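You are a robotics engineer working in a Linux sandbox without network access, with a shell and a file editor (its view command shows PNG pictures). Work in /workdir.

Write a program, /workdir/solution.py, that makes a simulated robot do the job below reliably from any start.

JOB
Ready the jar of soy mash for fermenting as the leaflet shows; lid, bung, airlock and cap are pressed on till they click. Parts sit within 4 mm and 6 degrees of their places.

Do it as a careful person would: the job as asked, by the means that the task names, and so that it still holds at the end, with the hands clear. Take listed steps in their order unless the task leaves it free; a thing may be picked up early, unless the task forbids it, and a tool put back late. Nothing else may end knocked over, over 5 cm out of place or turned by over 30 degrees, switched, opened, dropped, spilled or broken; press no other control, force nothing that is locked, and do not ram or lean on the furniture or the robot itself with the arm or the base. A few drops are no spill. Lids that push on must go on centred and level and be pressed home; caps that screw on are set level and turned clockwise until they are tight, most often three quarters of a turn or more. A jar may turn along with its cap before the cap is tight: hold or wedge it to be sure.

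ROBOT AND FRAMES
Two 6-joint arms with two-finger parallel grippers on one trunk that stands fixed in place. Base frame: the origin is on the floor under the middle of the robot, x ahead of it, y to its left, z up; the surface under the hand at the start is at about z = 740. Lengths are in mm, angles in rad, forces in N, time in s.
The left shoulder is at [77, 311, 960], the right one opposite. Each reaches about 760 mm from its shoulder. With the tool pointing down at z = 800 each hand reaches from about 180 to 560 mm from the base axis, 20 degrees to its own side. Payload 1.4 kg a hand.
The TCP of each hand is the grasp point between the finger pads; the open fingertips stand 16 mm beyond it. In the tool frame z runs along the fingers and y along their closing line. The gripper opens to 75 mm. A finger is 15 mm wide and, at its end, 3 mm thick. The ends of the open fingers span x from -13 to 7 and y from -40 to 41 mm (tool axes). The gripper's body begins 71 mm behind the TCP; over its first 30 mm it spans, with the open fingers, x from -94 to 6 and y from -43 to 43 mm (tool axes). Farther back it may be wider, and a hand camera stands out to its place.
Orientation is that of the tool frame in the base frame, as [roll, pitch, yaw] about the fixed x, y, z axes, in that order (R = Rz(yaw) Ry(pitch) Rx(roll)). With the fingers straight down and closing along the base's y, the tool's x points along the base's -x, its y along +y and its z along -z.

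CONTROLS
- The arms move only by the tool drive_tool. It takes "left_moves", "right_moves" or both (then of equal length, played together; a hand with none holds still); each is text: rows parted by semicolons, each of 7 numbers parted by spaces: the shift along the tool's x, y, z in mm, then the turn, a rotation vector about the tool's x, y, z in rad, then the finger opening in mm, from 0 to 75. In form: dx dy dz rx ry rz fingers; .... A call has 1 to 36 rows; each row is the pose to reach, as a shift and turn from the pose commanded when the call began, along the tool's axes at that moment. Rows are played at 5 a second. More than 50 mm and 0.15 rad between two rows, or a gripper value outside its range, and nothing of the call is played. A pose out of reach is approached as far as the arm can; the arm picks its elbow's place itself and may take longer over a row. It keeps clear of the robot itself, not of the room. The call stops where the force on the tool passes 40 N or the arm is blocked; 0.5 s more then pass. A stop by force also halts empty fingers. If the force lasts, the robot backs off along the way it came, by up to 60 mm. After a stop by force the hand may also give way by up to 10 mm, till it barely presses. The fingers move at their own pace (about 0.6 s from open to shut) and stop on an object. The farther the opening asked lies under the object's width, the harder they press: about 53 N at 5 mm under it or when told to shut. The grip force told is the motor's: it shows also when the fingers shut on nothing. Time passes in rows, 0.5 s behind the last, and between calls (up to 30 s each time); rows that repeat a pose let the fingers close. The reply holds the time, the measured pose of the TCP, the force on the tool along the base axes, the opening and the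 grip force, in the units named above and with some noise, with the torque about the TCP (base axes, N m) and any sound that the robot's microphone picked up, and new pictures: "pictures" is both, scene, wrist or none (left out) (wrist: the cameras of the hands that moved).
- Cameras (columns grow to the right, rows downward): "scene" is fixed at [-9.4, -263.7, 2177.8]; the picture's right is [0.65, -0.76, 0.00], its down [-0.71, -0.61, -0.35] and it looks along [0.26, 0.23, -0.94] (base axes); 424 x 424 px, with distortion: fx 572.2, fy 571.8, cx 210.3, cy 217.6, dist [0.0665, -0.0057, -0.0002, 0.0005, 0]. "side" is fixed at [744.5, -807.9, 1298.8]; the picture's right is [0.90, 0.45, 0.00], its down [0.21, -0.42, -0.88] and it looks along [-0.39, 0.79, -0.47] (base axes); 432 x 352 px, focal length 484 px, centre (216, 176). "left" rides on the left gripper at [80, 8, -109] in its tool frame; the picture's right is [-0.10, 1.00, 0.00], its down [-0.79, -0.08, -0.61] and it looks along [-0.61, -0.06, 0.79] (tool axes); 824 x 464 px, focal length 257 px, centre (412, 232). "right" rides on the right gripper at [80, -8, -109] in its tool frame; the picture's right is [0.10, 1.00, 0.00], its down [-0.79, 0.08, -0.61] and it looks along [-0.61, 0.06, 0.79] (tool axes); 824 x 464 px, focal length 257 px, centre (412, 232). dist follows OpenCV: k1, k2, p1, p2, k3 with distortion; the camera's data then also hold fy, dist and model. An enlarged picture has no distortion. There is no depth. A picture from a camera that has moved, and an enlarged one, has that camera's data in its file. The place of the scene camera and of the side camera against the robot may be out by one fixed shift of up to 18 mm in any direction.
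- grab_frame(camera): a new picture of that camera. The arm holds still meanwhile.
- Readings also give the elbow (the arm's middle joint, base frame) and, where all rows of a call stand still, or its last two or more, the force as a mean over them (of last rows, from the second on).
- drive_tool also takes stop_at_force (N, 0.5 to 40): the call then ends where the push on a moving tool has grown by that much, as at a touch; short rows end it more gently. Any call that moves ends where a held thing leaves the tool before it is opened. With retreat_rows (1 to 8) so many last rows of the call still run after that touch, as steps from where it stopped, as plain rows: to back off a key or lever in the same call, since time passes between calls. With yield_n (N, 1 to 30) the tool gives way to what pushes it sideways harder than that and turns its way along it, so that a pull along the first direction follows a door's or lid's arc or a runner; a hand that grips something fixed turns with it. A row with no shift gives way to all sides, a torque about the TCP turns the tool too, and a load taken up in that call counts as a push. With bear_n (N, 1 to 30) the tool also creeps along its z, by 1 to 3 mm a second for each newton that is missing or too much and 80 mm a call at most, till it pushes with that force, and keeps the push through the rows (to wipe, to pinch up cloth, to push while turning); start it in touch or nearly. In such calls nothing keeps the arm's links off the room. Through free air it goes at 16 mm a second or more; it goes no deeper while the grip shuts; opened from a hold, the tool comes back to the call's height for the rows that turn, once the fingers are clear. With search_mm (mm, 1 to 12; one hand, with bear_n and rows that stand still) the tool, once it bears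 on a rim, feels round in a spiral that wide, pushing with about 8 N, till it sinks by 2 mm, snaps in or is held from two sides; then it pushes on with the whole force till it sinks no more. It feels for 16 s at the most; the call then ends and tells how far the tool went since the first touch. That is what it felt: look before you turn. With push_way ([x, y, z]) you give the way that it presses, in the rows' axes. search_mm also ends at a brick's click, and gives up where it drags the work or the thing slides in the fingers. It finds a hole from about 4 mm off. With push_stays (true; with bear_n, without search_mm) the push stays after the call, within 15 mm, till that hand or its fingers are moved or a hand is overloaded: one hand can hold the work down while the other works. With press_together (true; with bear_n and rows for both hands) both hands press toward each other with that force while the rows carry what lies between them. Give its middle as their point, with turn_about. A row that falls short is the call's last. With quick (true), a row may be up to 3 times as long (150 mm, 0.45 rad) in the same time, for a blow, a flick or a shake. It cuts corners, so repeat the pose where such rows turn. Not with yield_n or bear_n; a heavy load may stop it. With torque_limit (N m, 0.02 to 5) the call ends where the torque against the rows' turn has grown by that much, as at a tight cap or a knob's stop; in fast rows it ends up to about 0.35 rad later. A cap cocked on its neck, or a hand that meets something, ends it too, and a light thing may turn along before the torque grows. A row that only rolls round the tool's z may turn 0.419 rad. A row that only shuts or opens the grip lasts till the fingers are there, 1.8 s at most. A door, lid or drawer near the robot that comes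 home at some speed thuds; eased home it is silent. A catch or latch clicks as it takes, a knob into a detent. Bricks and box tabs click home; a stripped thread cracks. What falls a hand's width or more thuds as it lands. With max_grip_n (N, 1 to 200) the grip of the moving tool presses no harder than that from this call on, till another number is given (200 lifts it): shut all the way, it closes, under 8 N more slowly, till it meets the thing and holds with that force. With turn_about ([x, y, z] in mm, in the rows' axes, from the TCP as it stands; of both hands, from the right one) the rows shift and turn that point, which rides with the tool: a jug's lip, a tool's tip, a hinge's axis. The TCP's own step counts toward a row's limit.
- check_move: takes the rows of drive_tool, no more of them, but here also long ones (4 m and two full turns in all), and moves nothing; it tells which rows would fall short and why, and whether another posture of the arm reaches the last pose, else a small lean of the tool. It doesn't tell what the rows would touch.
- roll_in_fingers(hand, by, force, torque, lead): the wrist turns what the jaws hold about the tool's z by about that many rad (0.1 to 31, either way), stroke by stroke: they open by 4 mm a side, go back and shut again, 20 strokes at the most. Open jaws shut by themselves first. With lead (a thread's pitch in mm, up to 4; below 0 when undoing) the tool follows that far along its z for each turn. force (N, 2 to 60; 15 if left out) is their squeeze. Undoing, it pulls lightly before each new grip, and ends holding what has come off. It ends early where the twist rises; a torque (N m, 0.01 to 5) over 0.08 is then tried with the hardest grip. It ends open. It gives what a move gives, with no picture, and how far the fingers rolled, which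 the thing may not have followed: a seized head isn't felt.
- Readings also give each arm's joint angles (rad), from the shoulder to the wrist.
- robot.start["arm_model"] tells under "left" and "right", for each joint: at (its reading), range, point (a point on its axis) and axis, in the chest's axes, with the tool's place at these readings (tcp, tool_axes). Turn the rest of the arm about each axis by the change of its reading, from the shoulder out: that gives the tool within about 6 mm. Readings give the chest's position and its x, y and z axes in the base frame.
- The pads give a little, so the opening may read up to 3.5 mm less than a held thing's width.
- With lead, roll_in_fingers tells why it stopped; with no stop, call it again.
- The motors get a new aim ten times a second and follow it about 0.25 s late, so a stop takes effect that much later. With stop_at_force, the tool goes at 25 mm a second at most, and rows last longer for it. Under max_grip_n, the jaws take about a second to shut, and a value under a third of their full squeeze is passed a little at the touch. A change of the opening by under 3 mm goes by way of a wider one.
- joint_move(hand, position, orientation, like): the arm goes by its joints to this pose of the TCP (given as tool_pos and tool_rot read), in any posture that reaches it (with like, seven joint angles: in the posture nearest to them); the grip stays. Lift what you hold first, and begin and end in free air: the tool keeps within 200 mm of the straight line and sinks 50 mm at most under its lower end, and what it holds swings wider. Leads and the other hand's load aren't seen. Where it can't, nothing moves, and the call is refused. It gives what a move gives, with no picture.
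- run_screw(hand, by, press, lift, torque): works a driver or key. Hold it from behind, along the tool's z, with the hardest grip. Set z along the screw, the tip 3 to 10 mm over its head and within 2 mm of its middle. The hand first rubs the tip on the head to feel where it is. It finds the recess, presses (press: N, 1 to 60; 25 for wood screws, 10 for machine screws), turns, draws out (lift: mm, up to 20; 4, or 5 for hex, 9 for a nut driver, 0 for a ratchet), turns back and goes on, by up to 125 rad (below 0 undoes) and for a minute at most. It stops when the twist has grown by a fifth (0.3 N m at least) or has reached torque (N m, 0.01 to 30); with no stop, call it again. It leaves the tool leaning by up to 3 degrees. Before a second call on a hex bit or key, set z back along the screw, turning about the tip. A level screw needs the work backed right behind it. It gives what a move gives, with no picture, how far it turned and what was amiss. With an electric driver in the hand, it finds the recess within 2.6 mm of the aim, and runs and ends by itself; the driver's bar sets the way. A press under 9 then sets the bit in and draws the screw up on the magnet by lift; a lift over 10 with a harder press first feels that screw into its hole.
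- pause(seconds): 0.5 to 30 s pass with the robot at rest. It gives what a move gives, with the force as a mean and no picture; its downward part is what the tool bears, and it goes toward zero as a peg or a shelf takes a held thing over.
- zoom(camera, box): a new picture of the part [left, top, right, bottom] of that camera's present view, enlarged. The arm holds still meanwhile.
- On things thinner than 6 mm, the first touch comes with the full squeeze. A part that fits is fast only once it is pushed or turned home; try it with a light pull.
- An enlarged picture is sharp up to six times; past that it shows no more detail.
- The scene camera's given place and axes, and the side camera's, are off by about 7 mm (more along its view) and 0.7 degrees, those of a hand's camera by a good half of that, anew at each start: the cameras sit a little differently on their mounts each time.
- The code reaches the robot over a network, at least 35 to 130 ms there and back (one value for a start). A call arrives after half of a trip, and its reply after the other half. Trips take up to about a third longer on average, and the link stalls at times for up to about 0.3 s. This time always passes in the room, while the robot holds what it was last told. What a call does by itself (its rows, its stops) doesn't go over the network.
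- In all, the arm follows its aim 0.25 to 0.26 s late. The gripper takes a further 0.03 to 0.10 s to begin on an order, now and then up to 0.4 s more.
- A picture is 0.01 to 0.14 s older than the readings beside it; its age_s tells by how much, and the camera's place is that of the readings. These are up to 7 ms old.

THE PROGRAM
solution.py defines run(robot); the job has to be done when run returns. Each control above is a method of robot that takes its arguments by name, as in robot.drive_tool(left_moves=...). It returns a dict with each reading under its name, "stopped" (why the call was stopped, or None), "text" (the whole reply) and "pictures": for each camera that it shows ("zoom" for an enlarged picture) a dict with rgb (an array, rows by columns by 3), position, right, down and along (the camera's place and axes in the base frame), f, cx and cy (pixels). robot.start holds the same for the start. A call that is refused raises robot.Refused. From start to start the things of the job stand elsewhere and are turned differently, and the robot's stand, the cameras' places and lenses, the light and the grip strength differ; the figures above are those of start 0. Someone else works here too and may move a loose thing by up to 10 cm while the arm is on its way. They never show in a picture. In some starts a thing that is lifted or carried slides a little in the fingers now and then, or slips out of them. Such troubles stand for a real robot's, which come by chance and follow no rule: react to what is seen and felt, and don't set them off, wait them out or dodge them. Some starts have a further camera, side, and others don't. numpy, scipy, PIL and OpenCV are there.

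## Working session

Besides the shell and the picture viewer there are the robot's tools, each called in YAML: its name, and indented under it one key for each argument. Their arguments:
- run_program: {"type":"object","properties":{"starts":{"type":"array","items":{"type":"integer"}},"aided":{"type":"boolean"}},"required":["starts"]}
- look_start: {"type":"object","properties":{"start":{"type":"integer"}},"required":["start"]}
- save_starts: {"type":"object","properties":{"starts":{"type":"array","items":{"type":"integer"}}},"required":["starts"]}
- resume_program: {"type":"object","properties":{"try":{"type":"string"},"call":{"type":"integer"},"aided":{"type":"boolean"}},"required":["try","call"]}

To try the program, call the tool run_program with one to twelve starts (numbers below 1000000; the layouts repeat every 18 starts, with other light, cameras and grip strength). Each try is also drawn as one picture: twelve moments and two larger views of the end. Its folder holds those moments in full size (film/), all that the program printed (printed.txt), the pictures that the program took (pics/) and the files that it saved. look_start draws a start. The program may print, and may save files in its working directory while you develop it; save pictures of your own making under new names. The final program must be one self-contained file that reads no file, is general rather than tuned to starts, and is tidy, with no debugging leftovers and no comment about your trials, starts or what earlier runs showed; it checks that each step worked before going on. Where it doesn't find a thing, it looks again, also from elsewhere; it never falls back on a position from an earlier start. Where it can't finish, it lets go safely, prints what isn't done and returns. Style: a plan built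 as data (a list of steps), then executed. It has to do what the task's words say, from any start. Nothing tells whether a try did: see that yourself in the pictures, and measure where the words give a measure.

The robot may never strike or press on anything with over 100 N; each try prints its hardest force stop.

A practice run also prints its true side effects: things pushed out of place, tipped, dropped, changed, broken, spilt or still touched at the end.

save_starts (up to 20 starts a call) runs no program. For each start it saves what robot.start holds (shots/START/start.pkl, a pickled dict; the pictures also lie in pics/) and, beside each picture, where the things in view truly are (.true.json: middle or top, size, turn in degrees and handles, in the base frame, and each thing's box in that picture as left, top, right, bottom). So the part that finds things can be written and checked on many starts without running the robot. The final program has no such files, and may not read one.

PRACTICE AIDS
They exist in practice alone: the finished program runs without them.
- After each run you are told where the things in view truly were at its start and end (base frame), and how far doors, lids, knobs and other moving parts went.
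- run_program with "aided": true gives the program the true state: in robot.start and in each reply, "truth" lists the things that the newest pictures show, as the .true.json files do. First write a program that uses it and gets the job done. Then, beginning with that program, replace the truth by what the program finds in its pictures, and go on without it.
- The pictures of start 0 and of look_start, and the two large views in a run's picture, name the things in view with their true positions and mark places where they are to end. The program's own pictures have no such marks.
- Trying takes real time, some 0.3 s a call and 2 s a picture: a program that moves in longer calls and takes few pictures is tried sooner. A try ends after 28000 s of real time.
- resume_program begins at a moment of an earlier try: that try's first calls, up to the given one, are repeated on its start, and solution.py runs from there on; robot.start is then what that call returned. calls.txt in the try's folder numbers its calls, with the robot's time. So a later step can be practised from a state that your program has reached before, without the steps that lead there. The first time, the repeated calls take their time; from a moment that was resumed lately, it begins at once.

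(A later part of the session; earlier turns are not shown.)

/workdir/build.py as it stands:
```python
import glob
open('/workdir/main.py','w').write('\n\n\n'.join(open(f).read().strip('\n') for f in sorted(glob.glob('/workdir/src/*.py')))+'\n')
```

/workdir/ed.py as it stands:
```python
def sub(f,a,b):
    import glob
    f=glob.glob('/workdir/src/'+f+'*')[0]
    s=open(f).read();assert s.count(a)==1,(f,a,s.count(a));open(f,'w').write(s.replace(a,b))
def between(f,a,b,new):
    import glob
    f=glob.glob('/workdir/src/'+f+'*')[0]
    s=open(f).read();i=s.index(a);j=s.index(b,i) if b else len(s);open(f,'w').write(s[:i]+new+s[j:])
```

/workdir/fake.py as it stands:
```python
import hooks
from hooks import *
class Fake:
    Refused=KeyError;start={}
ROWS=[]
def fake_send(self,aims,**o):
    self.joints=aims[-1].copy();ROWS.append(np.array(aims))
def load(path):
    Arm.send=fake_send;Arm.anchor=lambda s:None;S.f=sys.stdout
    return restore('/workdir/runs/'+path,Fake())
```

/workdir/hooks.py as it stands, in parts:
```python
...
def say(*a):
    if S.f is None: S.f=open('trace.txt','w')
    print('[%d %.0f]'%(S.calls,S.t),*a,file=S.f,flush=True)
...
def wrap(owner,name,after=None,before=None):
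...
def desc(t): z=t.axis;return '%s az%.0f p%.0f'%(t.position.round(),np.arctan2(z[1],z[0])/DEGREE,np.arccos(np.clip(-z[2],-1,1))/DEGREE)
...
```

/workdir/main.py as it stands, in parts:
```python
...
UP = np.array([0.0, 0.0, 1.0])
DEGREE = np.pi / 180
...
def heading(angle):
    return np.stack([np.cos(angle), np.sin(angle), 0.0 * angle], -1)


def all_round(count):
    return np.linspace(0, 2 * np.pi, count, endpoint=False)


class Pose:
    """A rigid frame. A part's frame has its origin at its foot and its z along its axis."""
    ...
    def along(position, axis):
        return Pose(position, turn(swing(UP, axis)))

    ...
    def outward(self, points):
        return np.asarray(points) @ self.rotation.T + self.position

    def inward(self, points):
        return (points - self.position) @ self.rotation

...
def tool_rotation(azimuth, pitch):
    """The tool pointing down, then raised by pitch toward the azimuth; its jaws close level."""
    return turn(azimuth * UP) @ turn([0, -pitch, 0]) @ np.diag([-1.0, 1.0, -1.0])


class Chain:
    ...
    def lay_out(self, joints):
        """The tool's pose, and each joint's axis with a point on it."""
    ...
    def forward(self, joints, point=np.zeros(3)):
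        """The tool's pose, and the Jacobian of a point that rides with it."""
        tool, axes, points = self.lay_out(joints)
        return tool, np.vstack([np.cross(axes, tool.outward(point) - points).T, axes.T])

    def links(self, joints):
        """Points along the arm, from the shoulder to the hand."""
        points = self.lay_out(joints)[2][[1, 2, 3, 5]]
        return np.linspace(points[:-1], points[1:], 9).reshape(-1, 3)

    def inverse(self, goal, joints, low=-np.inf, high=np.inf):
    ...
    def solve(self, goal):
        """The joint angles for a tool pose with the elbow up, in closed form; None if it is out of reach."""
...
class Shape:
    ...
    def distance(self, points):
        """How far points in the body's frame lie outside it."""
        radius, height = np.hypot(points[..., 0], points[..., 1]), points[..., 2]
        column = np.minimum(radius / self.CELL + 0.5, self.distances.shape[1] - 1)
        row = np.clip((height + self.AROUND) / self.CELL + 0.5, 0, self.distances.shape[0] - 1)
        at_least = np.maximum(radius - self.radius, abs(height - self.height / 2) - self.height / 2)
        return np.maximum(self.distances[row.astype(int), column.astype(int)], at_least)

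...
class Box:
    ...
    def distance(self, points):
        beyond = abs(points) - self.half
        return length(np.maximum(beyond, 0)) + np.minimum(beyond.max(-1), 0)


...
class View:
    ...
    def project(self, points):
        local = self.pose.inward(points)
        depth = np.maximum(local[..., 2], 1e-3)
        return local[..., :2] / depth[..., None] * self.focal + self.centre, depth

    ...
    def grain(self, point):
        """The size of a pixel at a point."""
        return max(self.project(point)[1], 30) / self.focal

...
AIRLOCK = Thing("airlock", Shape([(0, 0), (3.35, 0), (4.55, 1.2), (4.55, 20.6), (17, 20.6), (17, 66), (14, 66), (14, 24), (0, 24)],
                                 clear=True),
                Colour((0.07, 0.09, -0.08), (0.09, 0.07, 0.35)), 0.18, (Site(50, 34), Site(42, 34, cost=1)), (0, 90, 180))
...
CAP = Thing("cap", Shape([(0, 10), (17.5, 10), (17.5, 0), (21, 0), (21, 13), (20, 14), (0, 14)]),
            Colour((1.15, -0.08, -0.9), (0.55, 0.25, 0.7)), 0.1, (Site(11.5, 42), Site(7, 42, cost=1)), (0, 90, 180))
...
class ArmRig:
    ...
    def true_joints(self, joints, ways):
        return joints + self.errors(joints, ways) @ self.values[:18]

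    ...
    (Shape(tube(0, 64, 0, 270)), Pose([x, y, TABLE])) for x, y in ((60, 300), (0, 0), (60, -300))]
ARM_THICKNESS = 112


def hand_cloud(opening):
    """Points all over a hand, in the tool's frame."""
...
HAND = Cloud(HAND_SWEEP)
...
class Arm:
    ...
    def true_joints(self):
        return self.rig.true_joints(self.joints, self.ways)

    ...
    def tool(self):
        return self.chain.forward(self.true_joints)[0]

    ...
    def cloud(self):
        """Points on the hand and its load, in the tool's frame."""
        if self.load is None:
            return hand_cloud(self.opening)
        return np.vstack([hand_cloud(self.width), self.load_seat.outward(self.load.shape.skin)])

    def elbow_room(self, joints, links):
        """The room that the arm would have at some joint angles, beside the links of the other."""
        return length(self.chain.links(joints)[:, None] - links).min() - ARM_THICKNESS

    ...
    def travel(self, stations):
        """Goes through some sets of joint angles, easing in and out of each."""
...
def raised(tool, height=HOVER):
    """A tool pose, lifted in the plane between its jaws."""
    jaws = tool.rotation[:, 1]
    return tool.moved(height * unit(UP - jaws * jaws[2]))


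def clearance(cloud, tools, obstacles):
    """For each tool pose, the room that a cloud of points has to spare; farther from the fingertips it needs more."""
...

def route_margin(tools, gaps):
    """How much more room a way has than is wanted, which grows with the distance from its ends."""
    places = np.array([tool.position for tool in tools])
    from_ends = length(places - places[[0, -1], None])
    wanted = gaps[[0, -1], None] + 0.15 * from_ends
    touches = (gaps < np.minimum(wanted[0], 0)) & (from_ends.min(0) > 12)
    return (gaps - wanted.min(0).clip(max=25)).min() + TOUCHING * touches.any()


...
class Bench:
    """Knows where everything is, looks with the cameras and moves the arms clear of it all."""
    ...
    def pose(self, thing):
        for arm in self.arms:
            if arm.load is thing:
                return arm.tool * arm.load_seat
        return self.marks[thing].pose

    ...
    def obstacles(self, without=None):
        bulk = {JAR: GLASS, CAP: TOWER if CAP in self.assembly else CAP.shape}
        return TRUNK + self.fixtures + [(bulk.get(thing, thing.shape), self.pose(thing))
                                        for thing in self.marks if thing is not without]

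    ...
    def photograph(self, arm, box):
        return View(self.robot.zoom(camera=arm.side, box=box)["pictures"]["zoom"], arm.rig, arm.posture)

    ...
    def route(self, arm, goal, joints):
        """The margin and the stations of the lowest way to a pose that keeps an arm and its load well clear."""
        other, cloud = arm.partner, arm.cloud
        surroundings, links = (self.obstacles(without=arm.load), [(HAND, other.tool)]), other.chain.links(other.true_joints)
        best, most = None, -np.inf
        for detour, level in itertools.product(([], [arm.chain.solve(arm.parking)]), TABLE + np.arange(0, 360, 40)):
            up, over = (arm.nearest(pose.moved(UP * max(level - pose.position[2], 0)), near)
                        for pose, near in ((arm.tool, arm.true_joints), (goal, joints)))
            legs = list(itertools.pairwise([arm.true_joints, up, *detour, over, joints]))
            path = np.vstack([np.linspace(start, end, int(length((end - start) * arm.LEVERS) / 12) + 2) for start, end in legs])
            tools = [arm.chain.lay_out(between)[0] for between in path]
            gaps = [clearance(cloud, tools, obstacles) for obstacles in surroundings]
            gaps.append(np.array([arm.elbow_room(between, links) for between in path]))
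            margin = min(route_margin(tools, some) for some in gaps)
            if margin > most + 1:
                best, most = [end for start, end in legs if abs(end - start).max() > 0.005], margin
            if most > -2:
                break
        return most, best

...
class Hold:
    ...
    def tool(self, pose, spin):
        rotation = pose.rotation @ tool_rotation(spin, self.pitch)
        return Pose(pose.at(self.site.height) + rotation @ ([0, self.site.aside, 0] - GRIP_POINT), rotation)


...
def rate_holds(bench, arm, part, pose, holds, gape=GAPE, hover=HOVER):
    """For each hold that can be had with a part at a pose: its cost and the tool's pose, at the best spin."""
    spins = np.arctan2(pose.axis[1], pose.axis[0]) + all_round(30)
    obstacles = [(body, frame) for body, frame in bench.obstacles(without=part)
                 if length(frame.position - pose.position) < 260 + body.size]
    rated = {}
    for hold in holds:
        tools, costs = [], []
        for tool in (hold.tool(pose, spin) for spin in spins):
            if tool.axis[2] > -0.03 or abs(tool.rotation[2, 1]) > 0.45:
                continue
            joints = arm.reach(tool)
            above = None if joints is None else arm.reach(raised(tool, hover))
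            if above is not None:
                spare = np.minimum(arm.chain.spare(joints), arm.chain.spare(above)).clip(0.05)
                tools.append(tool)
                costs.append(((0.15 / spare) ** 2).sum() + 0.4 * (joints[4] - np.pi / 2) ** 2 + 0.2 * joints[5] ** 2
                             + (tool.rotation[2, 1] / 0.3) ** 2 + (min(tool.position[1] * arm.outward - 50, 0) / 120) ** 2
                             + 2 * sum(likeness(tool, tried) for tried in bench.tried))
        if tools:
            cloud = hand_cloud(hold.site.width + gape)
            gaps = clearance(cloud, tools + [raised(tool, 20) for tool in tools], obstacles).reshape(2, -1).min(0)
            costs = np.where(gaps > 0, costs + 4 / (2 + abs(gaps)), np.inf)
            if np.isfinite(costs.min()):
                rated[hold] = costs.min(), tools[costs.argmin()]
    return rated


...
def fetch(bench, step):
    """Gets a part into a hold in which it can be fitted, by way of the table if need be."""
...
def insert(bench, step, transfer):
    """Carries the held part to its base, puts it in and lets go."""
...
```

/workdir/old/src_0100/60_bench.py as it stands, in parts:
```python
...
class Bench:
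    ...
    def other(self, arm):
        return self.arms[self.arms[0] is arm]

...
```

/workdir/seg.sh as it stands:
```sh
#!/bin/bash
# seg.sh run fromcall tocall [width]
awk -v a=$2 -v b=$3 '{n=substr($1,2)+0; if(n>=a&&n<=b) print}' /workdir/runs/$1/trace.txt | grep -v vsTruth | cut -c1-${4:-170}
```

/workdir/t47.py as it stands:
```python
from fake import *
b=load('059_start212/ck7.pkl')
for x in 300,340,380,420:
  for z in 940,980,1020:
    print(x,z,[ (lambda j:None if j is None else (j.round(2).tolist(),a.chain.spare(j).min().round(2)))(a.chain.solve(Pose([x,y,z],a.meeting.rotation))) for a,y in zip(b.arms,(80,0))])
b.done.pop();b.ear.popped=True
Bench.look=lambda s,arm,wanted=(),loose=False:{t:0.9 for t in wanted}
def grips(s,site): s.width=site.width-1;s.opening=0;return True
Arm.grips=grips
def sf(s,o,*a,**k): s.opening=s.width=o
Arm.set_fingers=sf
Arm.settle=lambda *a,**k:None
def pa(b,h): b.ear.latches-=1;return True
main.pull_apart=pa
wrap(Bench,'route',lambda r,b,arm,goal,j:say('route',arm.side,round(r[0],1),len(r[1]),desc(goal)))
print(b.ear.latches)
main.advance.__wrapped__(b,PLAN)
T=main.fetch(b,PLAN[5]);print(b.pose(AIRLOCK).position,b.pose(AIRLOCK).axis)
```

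```bash
cd /workdir; cat > t49.py <<'E'
from fake import *
b=load('076_start239/ck9.pkl')
Bench.look=lambda s,arm,wanted=(),loose=False:{t:0.9 for t in wanted}
def grips(s,site): s.width=site.width-1;s.opening=0;return True
Arm.grips=grips
def sf(s,o,*a,**k): s.opening=s.width=o
Arm.set_fingers=sf
Arm.settle=lambda *a,**k:None
wrap(Bench,'route',lambda r,b,arm,goal,j:say('route',arm.side,round(r[0],1),len(r[1]),desc(goal)))
def after(r,arm,st):
    P=b.pose(CAP);rows=ROWS[-1];T=[arm.chain.forward(arm.rig.true_joints(q,arm.ways))[0] for q in rows]
    D=np.array([TOWER.distance(P.inward(t.outward(arm.cloud))) for t in T]);i,j=np.unravel_index(D.argmin(),D.shape)
    L=np.array([TOWER.distance(P.inward(arm.chain.links(q))).min() for q in rows])
    say('travel',arm.side,len(rows),'tower gap %.0f at row %d point'%(D.min(),i),arm.cloud[j],desc(T[i]),'links %.0f'%L.min())
    for q in st: say('     ',desc(arm.chain.forward(q)[0]),q)
wrap(Arm,'travel',after)
print(b.pose(CAP).position)
main.fetch(b,PLAN[9])
E
python3 t49.py
```

```text
[510.7 -13.7 926.1]
[377 0] plan thermometer right STAGE c13.4 h60 ph60 [ 645. -392.  766.] az16 p21 -> [283. -78. 767.] az-150 p16
[377 0] route right 0.0 3 [ 634. -386.  809.] az16 p21
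[377 0] travel right 68 tower gap 30 at row 0 point [ 6.  37.5 16. ] [500. -22. 984.] az36 p87 links 108
[377 0]       [ 498.  -23. 1020.] az36 p86 [ 0.5  0.2  2.2 -0.7  1.5 -0. ]
[377 0]       [ 590. -373.  906.] az53 p12 [-0.3  1.1  0.5  1.5  1.4  1.8]
[377 0]       [ 634. -386.  809.] az16 p21 [-0.3  1.1  1.   0.7  1.4  1.8]
[377 0] comes_loose True [-0.  0. 16.]
[377 0] route right 7.7 3 [283. -78. 812.] az-150 p16
[377 0] travel right 52 tower gap 41 at row 32 point [-96.   27.5 -49. ] [356. -88. 932.] az178 p8 links 102
[377 0]       [ 637. -388.  939.] az15 p22 [-0.3  1.   0.5  1.2  1.4  1.8]
[377 0]       [281. -80. 935.] az-152 p14 [0.7 0.5 1.4 1.5 1.5 0.2]
[377 0]       [283. -78. 812.] az-150 p16 [0.7 0.7 1.6 1.1 1.5 0.2]
[377 0] plan thermometer left final c4.1 h60 ph48 [285. -77. 766.] az-147 p28 -> [576.  34. 865.] az-72 p48
[377 0] route left -1021.4 3 [284. -76. 811.] az-147 p28
[377 0] route right 4.6 1 [ 280. -450.  990.] az0 p0
[377 0] travel right 32 tower gap 62 at row 2 point [ -80.  -40. -220.] [292. -88. 818.] az-152 p15 links 93
[377 0]       [ 280. -450.  990.] az-33 p0 [-0.5  0.1  1.7  1.4  1.6 -0.5]
[377 0] route left 0.0 2 [284. -76. 811.] az-147 p28
[377 0] travel left 32 tower gap 32 at row 12 point [-96.   37.5 -49. ] [361.  12. 942.] az-115 p31 links 82
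[377 0]       [284. -76. 900.] az-147 p28 [0.8 0.8 1.2 1.3 1.1 1.2]
[377 0]       [284. -76. 811.] az-147 p28 [0.8 0.9 1.3 1.  1.1 1.2]
[377 0] comes_loose True [-0.  0. 16.]
```

View /workdir/runs/076_start239/film/07_745s.png

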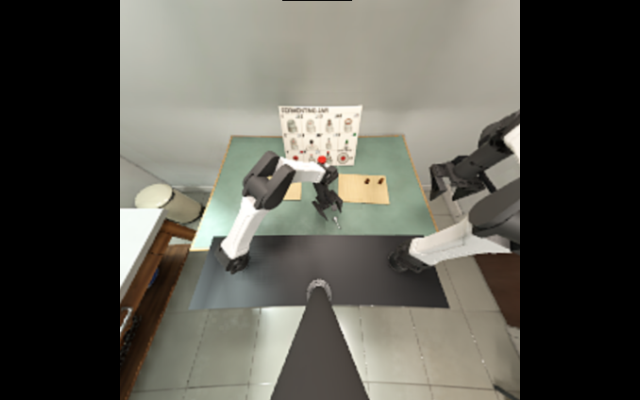

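```bash
cd /workdir; cat src/30_cameras.py | head -70; cat > solution.py <<'E'
import sys; sys.path.insert(0,'/workdir')
from hooks import *
def run(robot):
    B=Bench(robot);L,R=B.arms
    R.travel([R.chain.solve(Pose([330,-60,1120],tool_rotation(90*DEGREE,55*DEGREE)))])
    out=[]
    for i,(y,az) in enumerate(((330,0),(200,-25))):
        q=L.chain.solve(Pose([330,y,930],tool_rotation(az*DEGREE,0)))
        L.travel([q])
        v=B.photograph(R,[150,20,674,315])
        out.append((v.rgb.copy(),v.pose,v.focal,v.centre,L.true_joints))
        img=v.rgb.copy()
        for p in v.project(L.tool.outward(hand_cloud(75)))[0]: cv2.circle(img,tuple(int(c) for c in p),2,(255,0,0),-1)
        for p in v.project(L.chain.links(L.true_joints))[0]: cv2.circle(img,tuple(int(c) for c in p),2,(0,255,0),-1)
        for p in v.project(L.chain.lay_out(L.true_joints)[2])[0]: cv2.circle(img,tuple(int(c) for c in p),4,(0,0,255),-1)
        cv2.imwrite('W%d.jpg'%i,cv2.cvtColor(img[::-1,::-1],cv2.COLOR_RGB2BGR))
        print(v.grain(L.chain.lay_out(L.true_joints)[2][4]),L.true_joints)
E
```

```text
# ---------------------------------------------------------------------------------- calibration

def stated_pose(picture):
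    axes = np.transpose([picture["right"], picture["down"], picture["along"]])
    return Pose(picture["position"], Rotation.from_matrix(axes).as_matrix())


class FixedRig:
    """A fixed camera. Its unknowns are a shift and a turn against its stated pose."""

    UNSTEADINESS = np.r_[[0.3] * 3, [0.02 * DEGREE] * 3]

    def __init__(self, picture):
        self.stated = stated_pose(picture)
        self.usual = np.zeros(6)
        self.spread = np.r_[[12.0] * 3, [0.6 * DEGREE] * 3]
        self.values = self.usual.copy()

    def camera(self, _posture):
        """The camera's true pose, and how that changes with the unknowns."""
        return self.stated.moved(self.values[:3], self.values[3:]), np.eye(6)


class ArmRig:
    """An arm with its camera. Its unknowns are each joint's zero, sag and play, and the camera's seat.

    A posture is a pair: the joint angles as read, and the way (+1 or -1) that each joint moved last.
    """

    UNSTEADINESS = np.r_[[0.7] * 3, [0.25 * DEGREE] * 3]

    def __init__(self, start, side):
        self.chain = Chain(start, side)
        tool = Pose(start[side + "_tool_pos"], Rotation.from_euler("xyz", start[side + "_tool_rot"]).as_matrix())
        self.rough_seat = tool.inverse() * stated_pose(start["pictures"][side])
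        zero, zero_spread = np.zeros(6), np.array([0.5, 0.4, 0.4, 2.2, 2.2, 2.2]) * DEGREE
        sag, sag_spread = np.array([0, 1.2, 1.2, 2, 2, 0]) * 1e-5, np.array([0.01, 0.6, 0.6, 2, 2, 0.01]) * 1e-5
        play, play_spread = np.array([2, 0, 0, 0, 0, 0]) * 1e-3, np.array([1, 0.5, 0.5, 1, 1.5, 1.5]) * 1e-3
        self.usual = np.r_[zero, sag, play, np.zeros(6)]
        self.spread = np.r_[zero_spread, sag_spread, play_spread, [0.35] * 3, [0.3 * DEGREE] * 3]
        self.values = self.usual.copy()

    @property
    def seat(self):
        return Pose(self.values[18:21], turn(self.values[21:])) * self.rough_seat

    def errors(self, joints, ways):
        """The matrix that takes zeros, sags and plays to what the joints truly have beyond their readings."""
        levers = -self.chain.forward(joints)[1][2]
        return np.hstack([np.eye(6), np.diag(levers), -np.diag(ways)])

    def true_joints(self, joints, ways):
        return joints + self.errors(joints, ways) @ self.values[:18]

    def read_joints(self, true_joints, ways):
        guess = true_joints - self.values[:6]
        return true_joints - self.errors(guess, ways) @ self.values[:18]

    def camera(self, posture):
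        """The camera's true pose, and how that changes with the unknowns."""
        errors = self.errors(*posture)
        tool, jacobian = self.chain.forward(posture[0] + errors @ self.values[:18])
        camera = tool * self.seat
        effect = np.hstack([jacobian @ errors, np.kron(np.eye(2), tool.rotation)])
        effect[:3] -= skew(camera.position - tool.position) @ effect[3:]
        return camera, effect
```

run_program:
  starts: [0]
  aided: true

```text
start 0: the program ran to its end; ended at 14 s after 7 calls; force stops 0; side effects: none; picture: runs/077_start0/film.png
truly, at the start (base frame, mm): mash jar middle [522.0, 8.0, 800.0], turned 4.0 degrees; pressing plate middle [556.0, 442.0, 773.0], turned -173.0 degrees; stoneware weight middle [421.0, 416.0, 758.0], turned -91.0 degrees; stoneware weight middle [560.0, 283.0, 758.0], turned 146.0 degrees; sealing ring middle [487.0, 173.0, 753.0], turned 4.0 degrees; airlock float middle [476.0, -343.0, 764.0], turned 13.0 degrees; dial thermometer middle [482.0, -261.0, 766.0], turned -126.0 degrees; jar lid middle [521.0, -130.0, 765.0], turned -90.0 degrees; bored bung middle [338.0, -178.0, 751.0], turned 48.0 degrees; airlock middle [614.0, -285.0, 773.0], turned -167.0 degrees; airlock cap middle [393.0, -260.0, 757.0], turned 87.0 degrees; weight board middle [480.0, 321.0, 745.0], turned -91.0 degrees; airlock board middle [483.0, -210.0, 765.0], turned -90.0 degrees
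truly, at the end (base frame, mm): mash jar middle [522.0, 8.0, 800.0], turned 4.0 degrees; pressing plate middle [556.0, 442.0, 773.0], turned -173.0 degrees; stoneware weight middle [421.0, 416.0, 758.0], turned -91.0 degrees; stoneware weight middle [560.0, 283.0, 758.0], turned 146.0 degrees; sealing ring middle [487.0, 173.0, 753.0], turned 4.0 degrees; airlock float middle [476.0, -343.0, 764.0], turned 13.0 degrees; dial thermometer middle [482.0, -261.0, 766.0], turned -126.0 degrees; jar lid middle [521.0, -130.0, 765.0], turned -90.0 degrees; bored bung middle [338.0, -178.0, 751.0], turned 48.0 degrees; airlock middle [614.0, -285.0, 773.0], turned -167.0 degrees; airlock cap middle [393.0, -260.0, 757.0], turned 87.0 degrees; weight board middle [480.0, 321.0, 745.0], turned -91.0 degrees; airlock board middle [483.0, -210.0, 765.0], turned -90.0 degrees; jar leaflet middle [741.0, 47.0, 873.0], turned -87.0 degrees
1.294368495785134 [-0.1  0.2  1.8  1.1  1.6 -0.1]
0.8846642047389893 [ 0.4  0.2  1.7  1.1  1.6 -0.1]
```

View /workdir/runs/077_start0/W1.jpg

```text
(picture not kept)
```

```bash
cd /workdir; cat > /tmp/e.py <<'E'
from ed import *
sub('10','''        points = self.lay_out(joints)[2][[1, 2, 3, 5]]
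        return np.linspace(points[:-1], points[1:], 9).reshape(-1, 3)
''','''        points = self.lay_out(joints)[2][1:]
        return np.linspace(points[:-1], points[1:], 9).reshape(-1, 3)

    def wrist(self, joints):
        """The frame of the motor that stands out from the wrist."""
        _, axes, points = self.lay_out(joints)
        return Pose.along(points[4], axes[4] * np.sign(axes[4] @ (points[4] - points[5])))
''')
sub('50','''ARM_THICKNESS = 112
''','''WRIST_MOTOR = np.vstack([radius * heading(all_round(8)) + height * UP for radius, height in ((38, 0), (38, 28), (38, 56), (15, 56))])
ARM_THICKNESS = 112
''')
sub('60','''def route_margin(tools, gaps):''','''def wrist_clearance(arm, path, obstacles):
    return clearance(WRIST_MOTOR, [arm.chain.wrist(joints) for joints in path], obstacles)


def route_margin(tools, gaps):''')
sub('60','''            gaps = [clearance(cloud, tools, obstacles) for obstacles in surroundings]
            gaps.append(np.array([arm.elbow_room(between, links) for between in path]))
''','''            gaps = (clearance(cloud, tools, obstacles), clearance(cloud, tools, [(HAND, other.tool)]),
                    wrist_clearance(arm, path, obstacles), np.array([arm.elbow_room(between, links) for between in path]))
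''')
sub('60','''        surroundings, links = (self.obstacles(without=arm.load), [(HAND, other.tool)]), other.chain.links(other.true_joints)
''','''        obstacles, links = self.obstacles(without=arm.load), other.chain.links(other.true_joints)
''')
sub('70','''        tools, costs = [], []
''','''        tools, postures, costs = [], [], []
''')
sub('70','''                tools.append(tool)
''','''                tools += tool, raised(tool, 20)
                postures += joints, above
''')
sub('70','''            cloud = hand_cloud(hold.site.width + gape)
            gaps = clearance(cloud, tools + [raised(tool, 20) for tool in tools], obstacles).reshape(2, -1).min(0)
''','''            gaps = np.minimum(clearance(hand_cloud(hold.site.width + gape), tools, obstacles),
                              wrist_clearance(arm, postures, obstacles)).reshape(-1, 2).min(1)
''')
sub('70','tools[costs.argmin()]','tools[2 * costs.argmin()]')
sub('70','< 260 + body.size','< 280 + body.size')
E
PYTHONPATH=$PYTHONPATH:/workdir python3 /tmp/e.py; python3 build.py; cat > /tmp/c.py <<'E'
from fake import *
b=load('076_start239/ck9.pkl');a=b.arms[1]
q=a.chain.solve(Pose([282.2,-79.2,807.2],tool_rotation(-150*DEGREE,26*DEGREE)))
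path=np.linspace(q,a.chain.solve(a.parking),60)
print(wrist_clearance(a,path,[(CAP.shape,b.pose(CAP)),(AIRLOCK.shape,b.pose(AIRLOCK))])[:14])
E
PYTHONPATH=$PYTHONPATH:/workdir python3 /tmp/c.py; python3 t49.py | grep -v "^.\{8\}      "; python3 t47.py | tail -16
```

```text
[88.  81.9 76.8 72.8 69.9 68.4 66.6 64.2 63.4 64.1 65.4 66.3 70.6 71.4]
[510.7 -13.7 926.1]
[377 0] plan thermometer right STAGE c13.4 h60 ph60 [ 645. -392.  766.] az16 p21 -> [283. -78. 767.] az-150 p16
[377 0] route right 0.0 3 [ 634. -386.  809.] az16 p21
[377 0] travel right 68 tower gap 30 at row 0 point [ 6.  37.5 16. ] [500. -22. 984.] az36 p87 links 108
[377 0] comes_loose True [-0.  0. 16.]
[377 0] route right 2.4 3 [283. -78. 812.] az-150 p16
[377 0] travel right 52 tower gap 41 at row 32 point [-96.   27.5 -49. ] [356. -88. 932.] az178 p8 links 91
[377 0] plan thermometer left final c4.1 h60 ph48 [285. -77. 766.] az-147 p28 -> [576.  34. 865.] az-72 p48
[377 0] route left -1021.4 3 [284. -76. 811.] az-147 p28
[377 0] route right 2.5 2 [ 280. -450.  990.] az0 p0
[377 0] travel right 35 tower gap 65 at row 0 point [ -80.  -40. -220.] [285. -75. 822.] az-150 p15 links 78
[377 0] route left -2.9 2 [284. -76. 811.] az-147 p28
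[377 0] travel left 32 tower gap 32 at row 12 point [-96.   37.5 -49. ] [361.  12. 942.] az-115 p31 links 75
[377 0] comes_loose True [-0.  0. 16.]
420 1020 [([0.16, 0.19, 2.05, -0.17, 0.18, -0.5], np.float64(0.15)), ([0.37, 0.27, 2.03, -0.49, 0.38, -0.22], np.float64(0.34))]
2
[327 0] plan airlock left final c0.5 h50 ph36 [526.  75. 927.] az-24 p36 -> [526.  75. 935.] az-24 p36
[327 0] route left -1004.4 4 [526.  75. 972.] az-24 p36
[327 0] route right 1.7 3 [ 280. -450.  990.] az0 p0
[327 0] route left 1.4 3 [526.  75. 972.] az-24 p36
[327 0] comes_loose True [ 0. -0. 16.]
[327 0] route left 0.0 2 [310.  35. 980.] az-90 p85
[327 0] route right 11.6 1 [310. -65. 958.] az90 p85
[327 0] REWIND 5
[327 0] route left -4.4 1 [375. 359. 845.] az12 p36
[327 0] route right 20.0 1 [ 325. -249.  809.] az60 p44
[327 0] plan bung right final c3.5 h22 ph56 [ 336. -230.  764.] az-120 p34 -> [526.  67. 900.] az48 p56
[327 0] route right 8.3 3 [ 336. -230.  809.] az-120 p34
[327 0] comes_loose True [-0. -0. 16.]
[380. 360. 741.] [0. 0. 1.]
```

```bash
cd /workdir; sed -i 's/tool_rotation(-150\*DEGREE,26\*DEGREE)/tool_rotation(30*DEGREE,-26*DEGREE)/' /tmp/c.py; PYTHONPATH=$PYTHONPATH:/workdir python3 /tmp/c.py; for s in 234 240 242; do echo == $s; awk '/=== STEP 9/{p=1} p' runs/076_start$s/trace.txt | grep -E "plan|lower|heard|SETB|survey|CHECK|ometer vsT" | cut -c1-150 | head -22; done
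```

```text
[27.8 18.5  8.  -0.5 -2.2  1.   2.5  5.5  7.   9.8 15.2 16.2 20.4 27.3]
== 234
[354 639] plan thermometer right STAGE c21.8 h60 ph-90 [ 452. -250.  775.] az51 p4 -> [ 283. -200.  767.] az180 p14
[357 654]        mometer vsTruth [-10.2  -3.6  -0.7] tilt 90.2/90.0
[367 676] plan thermometer left final c14.6 h60 ph78 [ 279. -198.  768.] az-105 p8 -> [577.  18. 860.] az-96 p78
[371 696]        mometer vsTruth [-11.7  -7.1   0.2] tilt 76.0/76.0
[371 696] plan thermometer left final c17.4 h60 ph78 [ 279. -205.  767.] az-101 p12 -> [577.  18. 860.] az-96 p78
[373 705]        mometer vsTruth [-17.8  -7.9  -0.1] tilt 62.0/76.0
[373 705] plan thermometer left final c17.1 h60 ph78 [ 277. -204.  772.] az-122 p28 -> [577.  18. 860.] az-96 p78
[375 715]        mometer vsTruth [-13.8  -6.4   0.4] tilt 76.1/76.0
[375 715] plan thermometer left final c18.8 h60 ph78 [ 276. -208.  767.] az-93 p12 -> [577.  18. 860.] az-96 p78
[377 726]        mometer vsTruth [-10.   -3.9   5.1] tilt 85.2/76.0
[386 758]        mometer vsTruth [-6.4 -0.6 -1.4] tilt 10.3/10.0
[402 778]        mometer vsTruth [-5.8 -0.6 -0.1] tilt 0.6/1.0
[416 794]        mometer vsTruth [-6.1 -0.2 -0.1] tilt 2.7/3.0
[431 811]        mometer vsTruth [-6.3 -2.6 -0.5] tilt 3.7/3.0
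[446 829]        mometer vsTruth [-7.2 -1.7 -0.3] tilt 5.8/5.0
[454 842] SETBACK the left arm did not get there (stopped in row 4 (left hand): the arm was blocked; the commanded pose is now the measured one)
[478 870] survey S094 missing []
[482 890]        mometer vsTruth [-6.7 -2.  -1. ] tilt 9.8/10.0
[498 909]        mometer vsTruth [-4.4  1.1 -0.3] tilt 0.8/1.0
[502 913]        mometer vsTruth [-6.1 -1.9 -0.6] tilt 1.1/1.0
[516 929]        mometer vsTruth [-5.  -2.1 -0.2] tilt 0.8/1.0
[518 932] lower True vs seat [-0.8  0.1 37.2  0.9  1.2] F [-0.4  0.1 -0.3]
== 240
[379 750] plan thermometer right STAGE c9.7 h60 ph126 [ 619. -461.  764.] az19 p36 -> [ 280. -127.  765.] az90 p50
[382 777] SETBACK the thermometer is not where it was
[405 800] survey S085 missing []
[405 800] SETBACK the thermometer cannot be taken as it lies
[428 825] survey S086 missing ['thermometer']
[435 853] CHECK thermometer () False unseen
[442 869] survey S091 missing ['thermometer']
[449 878] survey S092 missing ['thermometer']
[454 889] survey S093 missing ['thermometer']
[459 903] survey S094 missing []
[459 903] plan thermometer right STAGE c10.3 h60 ph-42 [ 603. -444.  773.] az-7 p26 -> [ 280. -395.  767.] az-90 p34
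[461 922]        mometer vsTruth [22.  14.5  0.3] tilt 90.3/90.0
[461 922] plan thermometer right STAGE c11.6 h40 ph114 [ 602. -465.  766.] az-7 p26 -> [ 280. -145.  761.] az90 p38
[463 937]        mometer vsTruth [21.8 14.8  1.1] tilt 90.7/90.0
[475 967] plan thermometer right final c2.4 h60 ph42 [ 277. -115.  763.] az-90 p34 -> [540. -63. 865.] az36 p42
[478 976]        mometer vsTruth [10.5  4.7  3.5] tilt 77.3/76.0
[488 1010]        mometer vsTruth [ 7.8 14.  -0.6] tilt 0.9/2.0
[497 1020]        mometer vsTruth [ 6.  13.5  0.2] tilt 0.4/1.0
[501 1024]        mometer vsTruth [ 6.2 13.2  0.4] tilt 0.3/1.0
[508 1032]        mometer vsTruth [ 7.  13.4  0.4] tilt 0.7/1.0
[522 1048]        mometer vsTruth [ 6.6 13.9 -0.3] tilt 0.5/1.0
[527 1053]        mometer vsTruth [ 6.7 13.9  0.1] tilt 0.5/1.0
== 242
[375 714] SETBACK the thermometer cannot be taken as it lies
[401 747] survey S077 missing ['thermometer']
[409 774] CHECK thermometer () False unseen
[416 789] survey S082 missing []
[416 789] SETBACK the thermometer cannot be taken as it lies
[440 808] survey S083 missing ['thermometer']
[447 832] CHECK thermometer () False unseen
[454 846] survey S088 missing []
[454 846] plan thermometer left STAGE c13.4 h40 ph-90 [629. 125. 772.] az-40 p24 -> [330. 383. 762.] az-90 p14
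[456 870]        mometer vsTruth [ 90.9 366.4  -6.6] tilt 110.2/90.0
[456 870] SETBACK the thermometer cannot be taken as it lies
[480 893] survey S090 missing ['thermometer']
[488 921] CHECK thermometer () False unseen
[496 939] survey S095 missing []
[496 939] SETBACK the thermometer cannot be taken as it lies
[520 958] survey S096 missing ['thermometer']
[527 984]        mometer vsTruth [-120.8  117.8   22.9] tilt 16.7/90.0
[528 984] CHECK thermometer () False unseen
[535 998] survey S101 missing ['thermometer']
[542 1008] survey S102 missing []
[542 1008] plan thermometer right STAGE c11.7 h60 ph-48 [ 581. -232.  768.] az52 p31 -> [ 280. -204.  767.] az90 p28
[544 1030]        mometer vsTruth [5.4 8.  2.2] tilt 89.5/90.0
```

```bash
cd /workdir; cat sh.py; grep -E "ometer vsT|rmometer vs" runs/076_start242/trace.txt | head -2;  grep -E "ometer vsT" runs/076_start240/trace.txt | head -1; ./seg.sh 076_start242 542 546 200; ./seg.sh 076_start240 379 382 200; python3 sh.py 0.6 076_start242:103,89 076_start240:84,95
```

```text
import sys,glob,cv2,numpy as np
# usage: sh.py scale run:idx,idx ...
sc=float(sys.argv[1]);ims=[]
for a in sys.argv[2:]:
    r,idx=a.split(':')
    for i in idx.split(','):
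        im=cv2.imread(glob.glob(f'/workdir/runs/{r}/[LS]{int(i):03d}.jpg')[0])
        if im.shape[1]==824: im=im[:,110:714]
        else: k=464/im.shape[0];im=cv2.resize(im,None,fx=k,fy=k,interpolation=cv2.INTER_AREA)
        im=cv2.resize(im,None,fx=sc,fy=sc,interpolation=cv2.INTER_AREA).copy();cv2.putText(im,r[-3:]+':'+i,(3,14),0,.5,(0,255,255),1);ims.append(im)
cols=min(len(ims),max(1,int(1850/ims[0].shape[1])));h=max(i.shape[0] for i in ims);w=max(i.shape[1] for i in ims)
M=np.zeros((h*((len(ims)+cols-1)//cols),w*cols,3),np.uint8)
for k,i in enumerate(ims): M[h*(k//cols):h*(k//cols)+i.shape[0],w*(k%cols):w*(k%cols)+i.shape[1]]=i
cv2.imwrite('/tmp/a.png',M)
[44 70]     rmometer vsTruth [ 9.7  7.2 -0.2] tilt 89.0/90.0
[456 870]        mometer vsTruth [ 90.9 366.4  -6.6] tilt 110.2/90.0
[43 76]     rmometer vsTruth [19.4  8.7  1. ] tilt 91.5/90.0
[542 1008] survey S102 missing []
[542 1008] plan thermometer right STAGE c11.7 h60 ph-48 [ 581. -232.  768.] az52 p31 -> [ 280. -204.  767.] az90 p28
[544 1030] look L103 r mometer q0.92 d[-80.9 -82.8  12.5]; jar q0.86
[544 1030] plan thermometer right STAGE c12.4 h60 ph126 [ 584. -233.  767.] az71 p38 -> [ 280. -127.  765.] az90 p50
[546 1050] look L104 r mometer q0.78 d[ 2.   1.8 -1.8]; jar q0.91; sleeve q0.83
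[379 750] fingers 75 -> 74.9 ff0.1 tool [500.4   4.6 967.3] F [-0.2  0.1 -0.3]
[379 750] === STEP 9 thermometer real 718 cpu 106
[379 750] plan thermometer right STAGE c9.7 h60 ph126 [ 619. -461.  764.] az19 p36 -> [ 280. -127.  765.] az90 p50
[382 777] look L084 r !mometer q0.00 d[ 0.6 -0.   0.1]; gh post q0.80
[382 777] SETBACK the thermometer is not where it was
```

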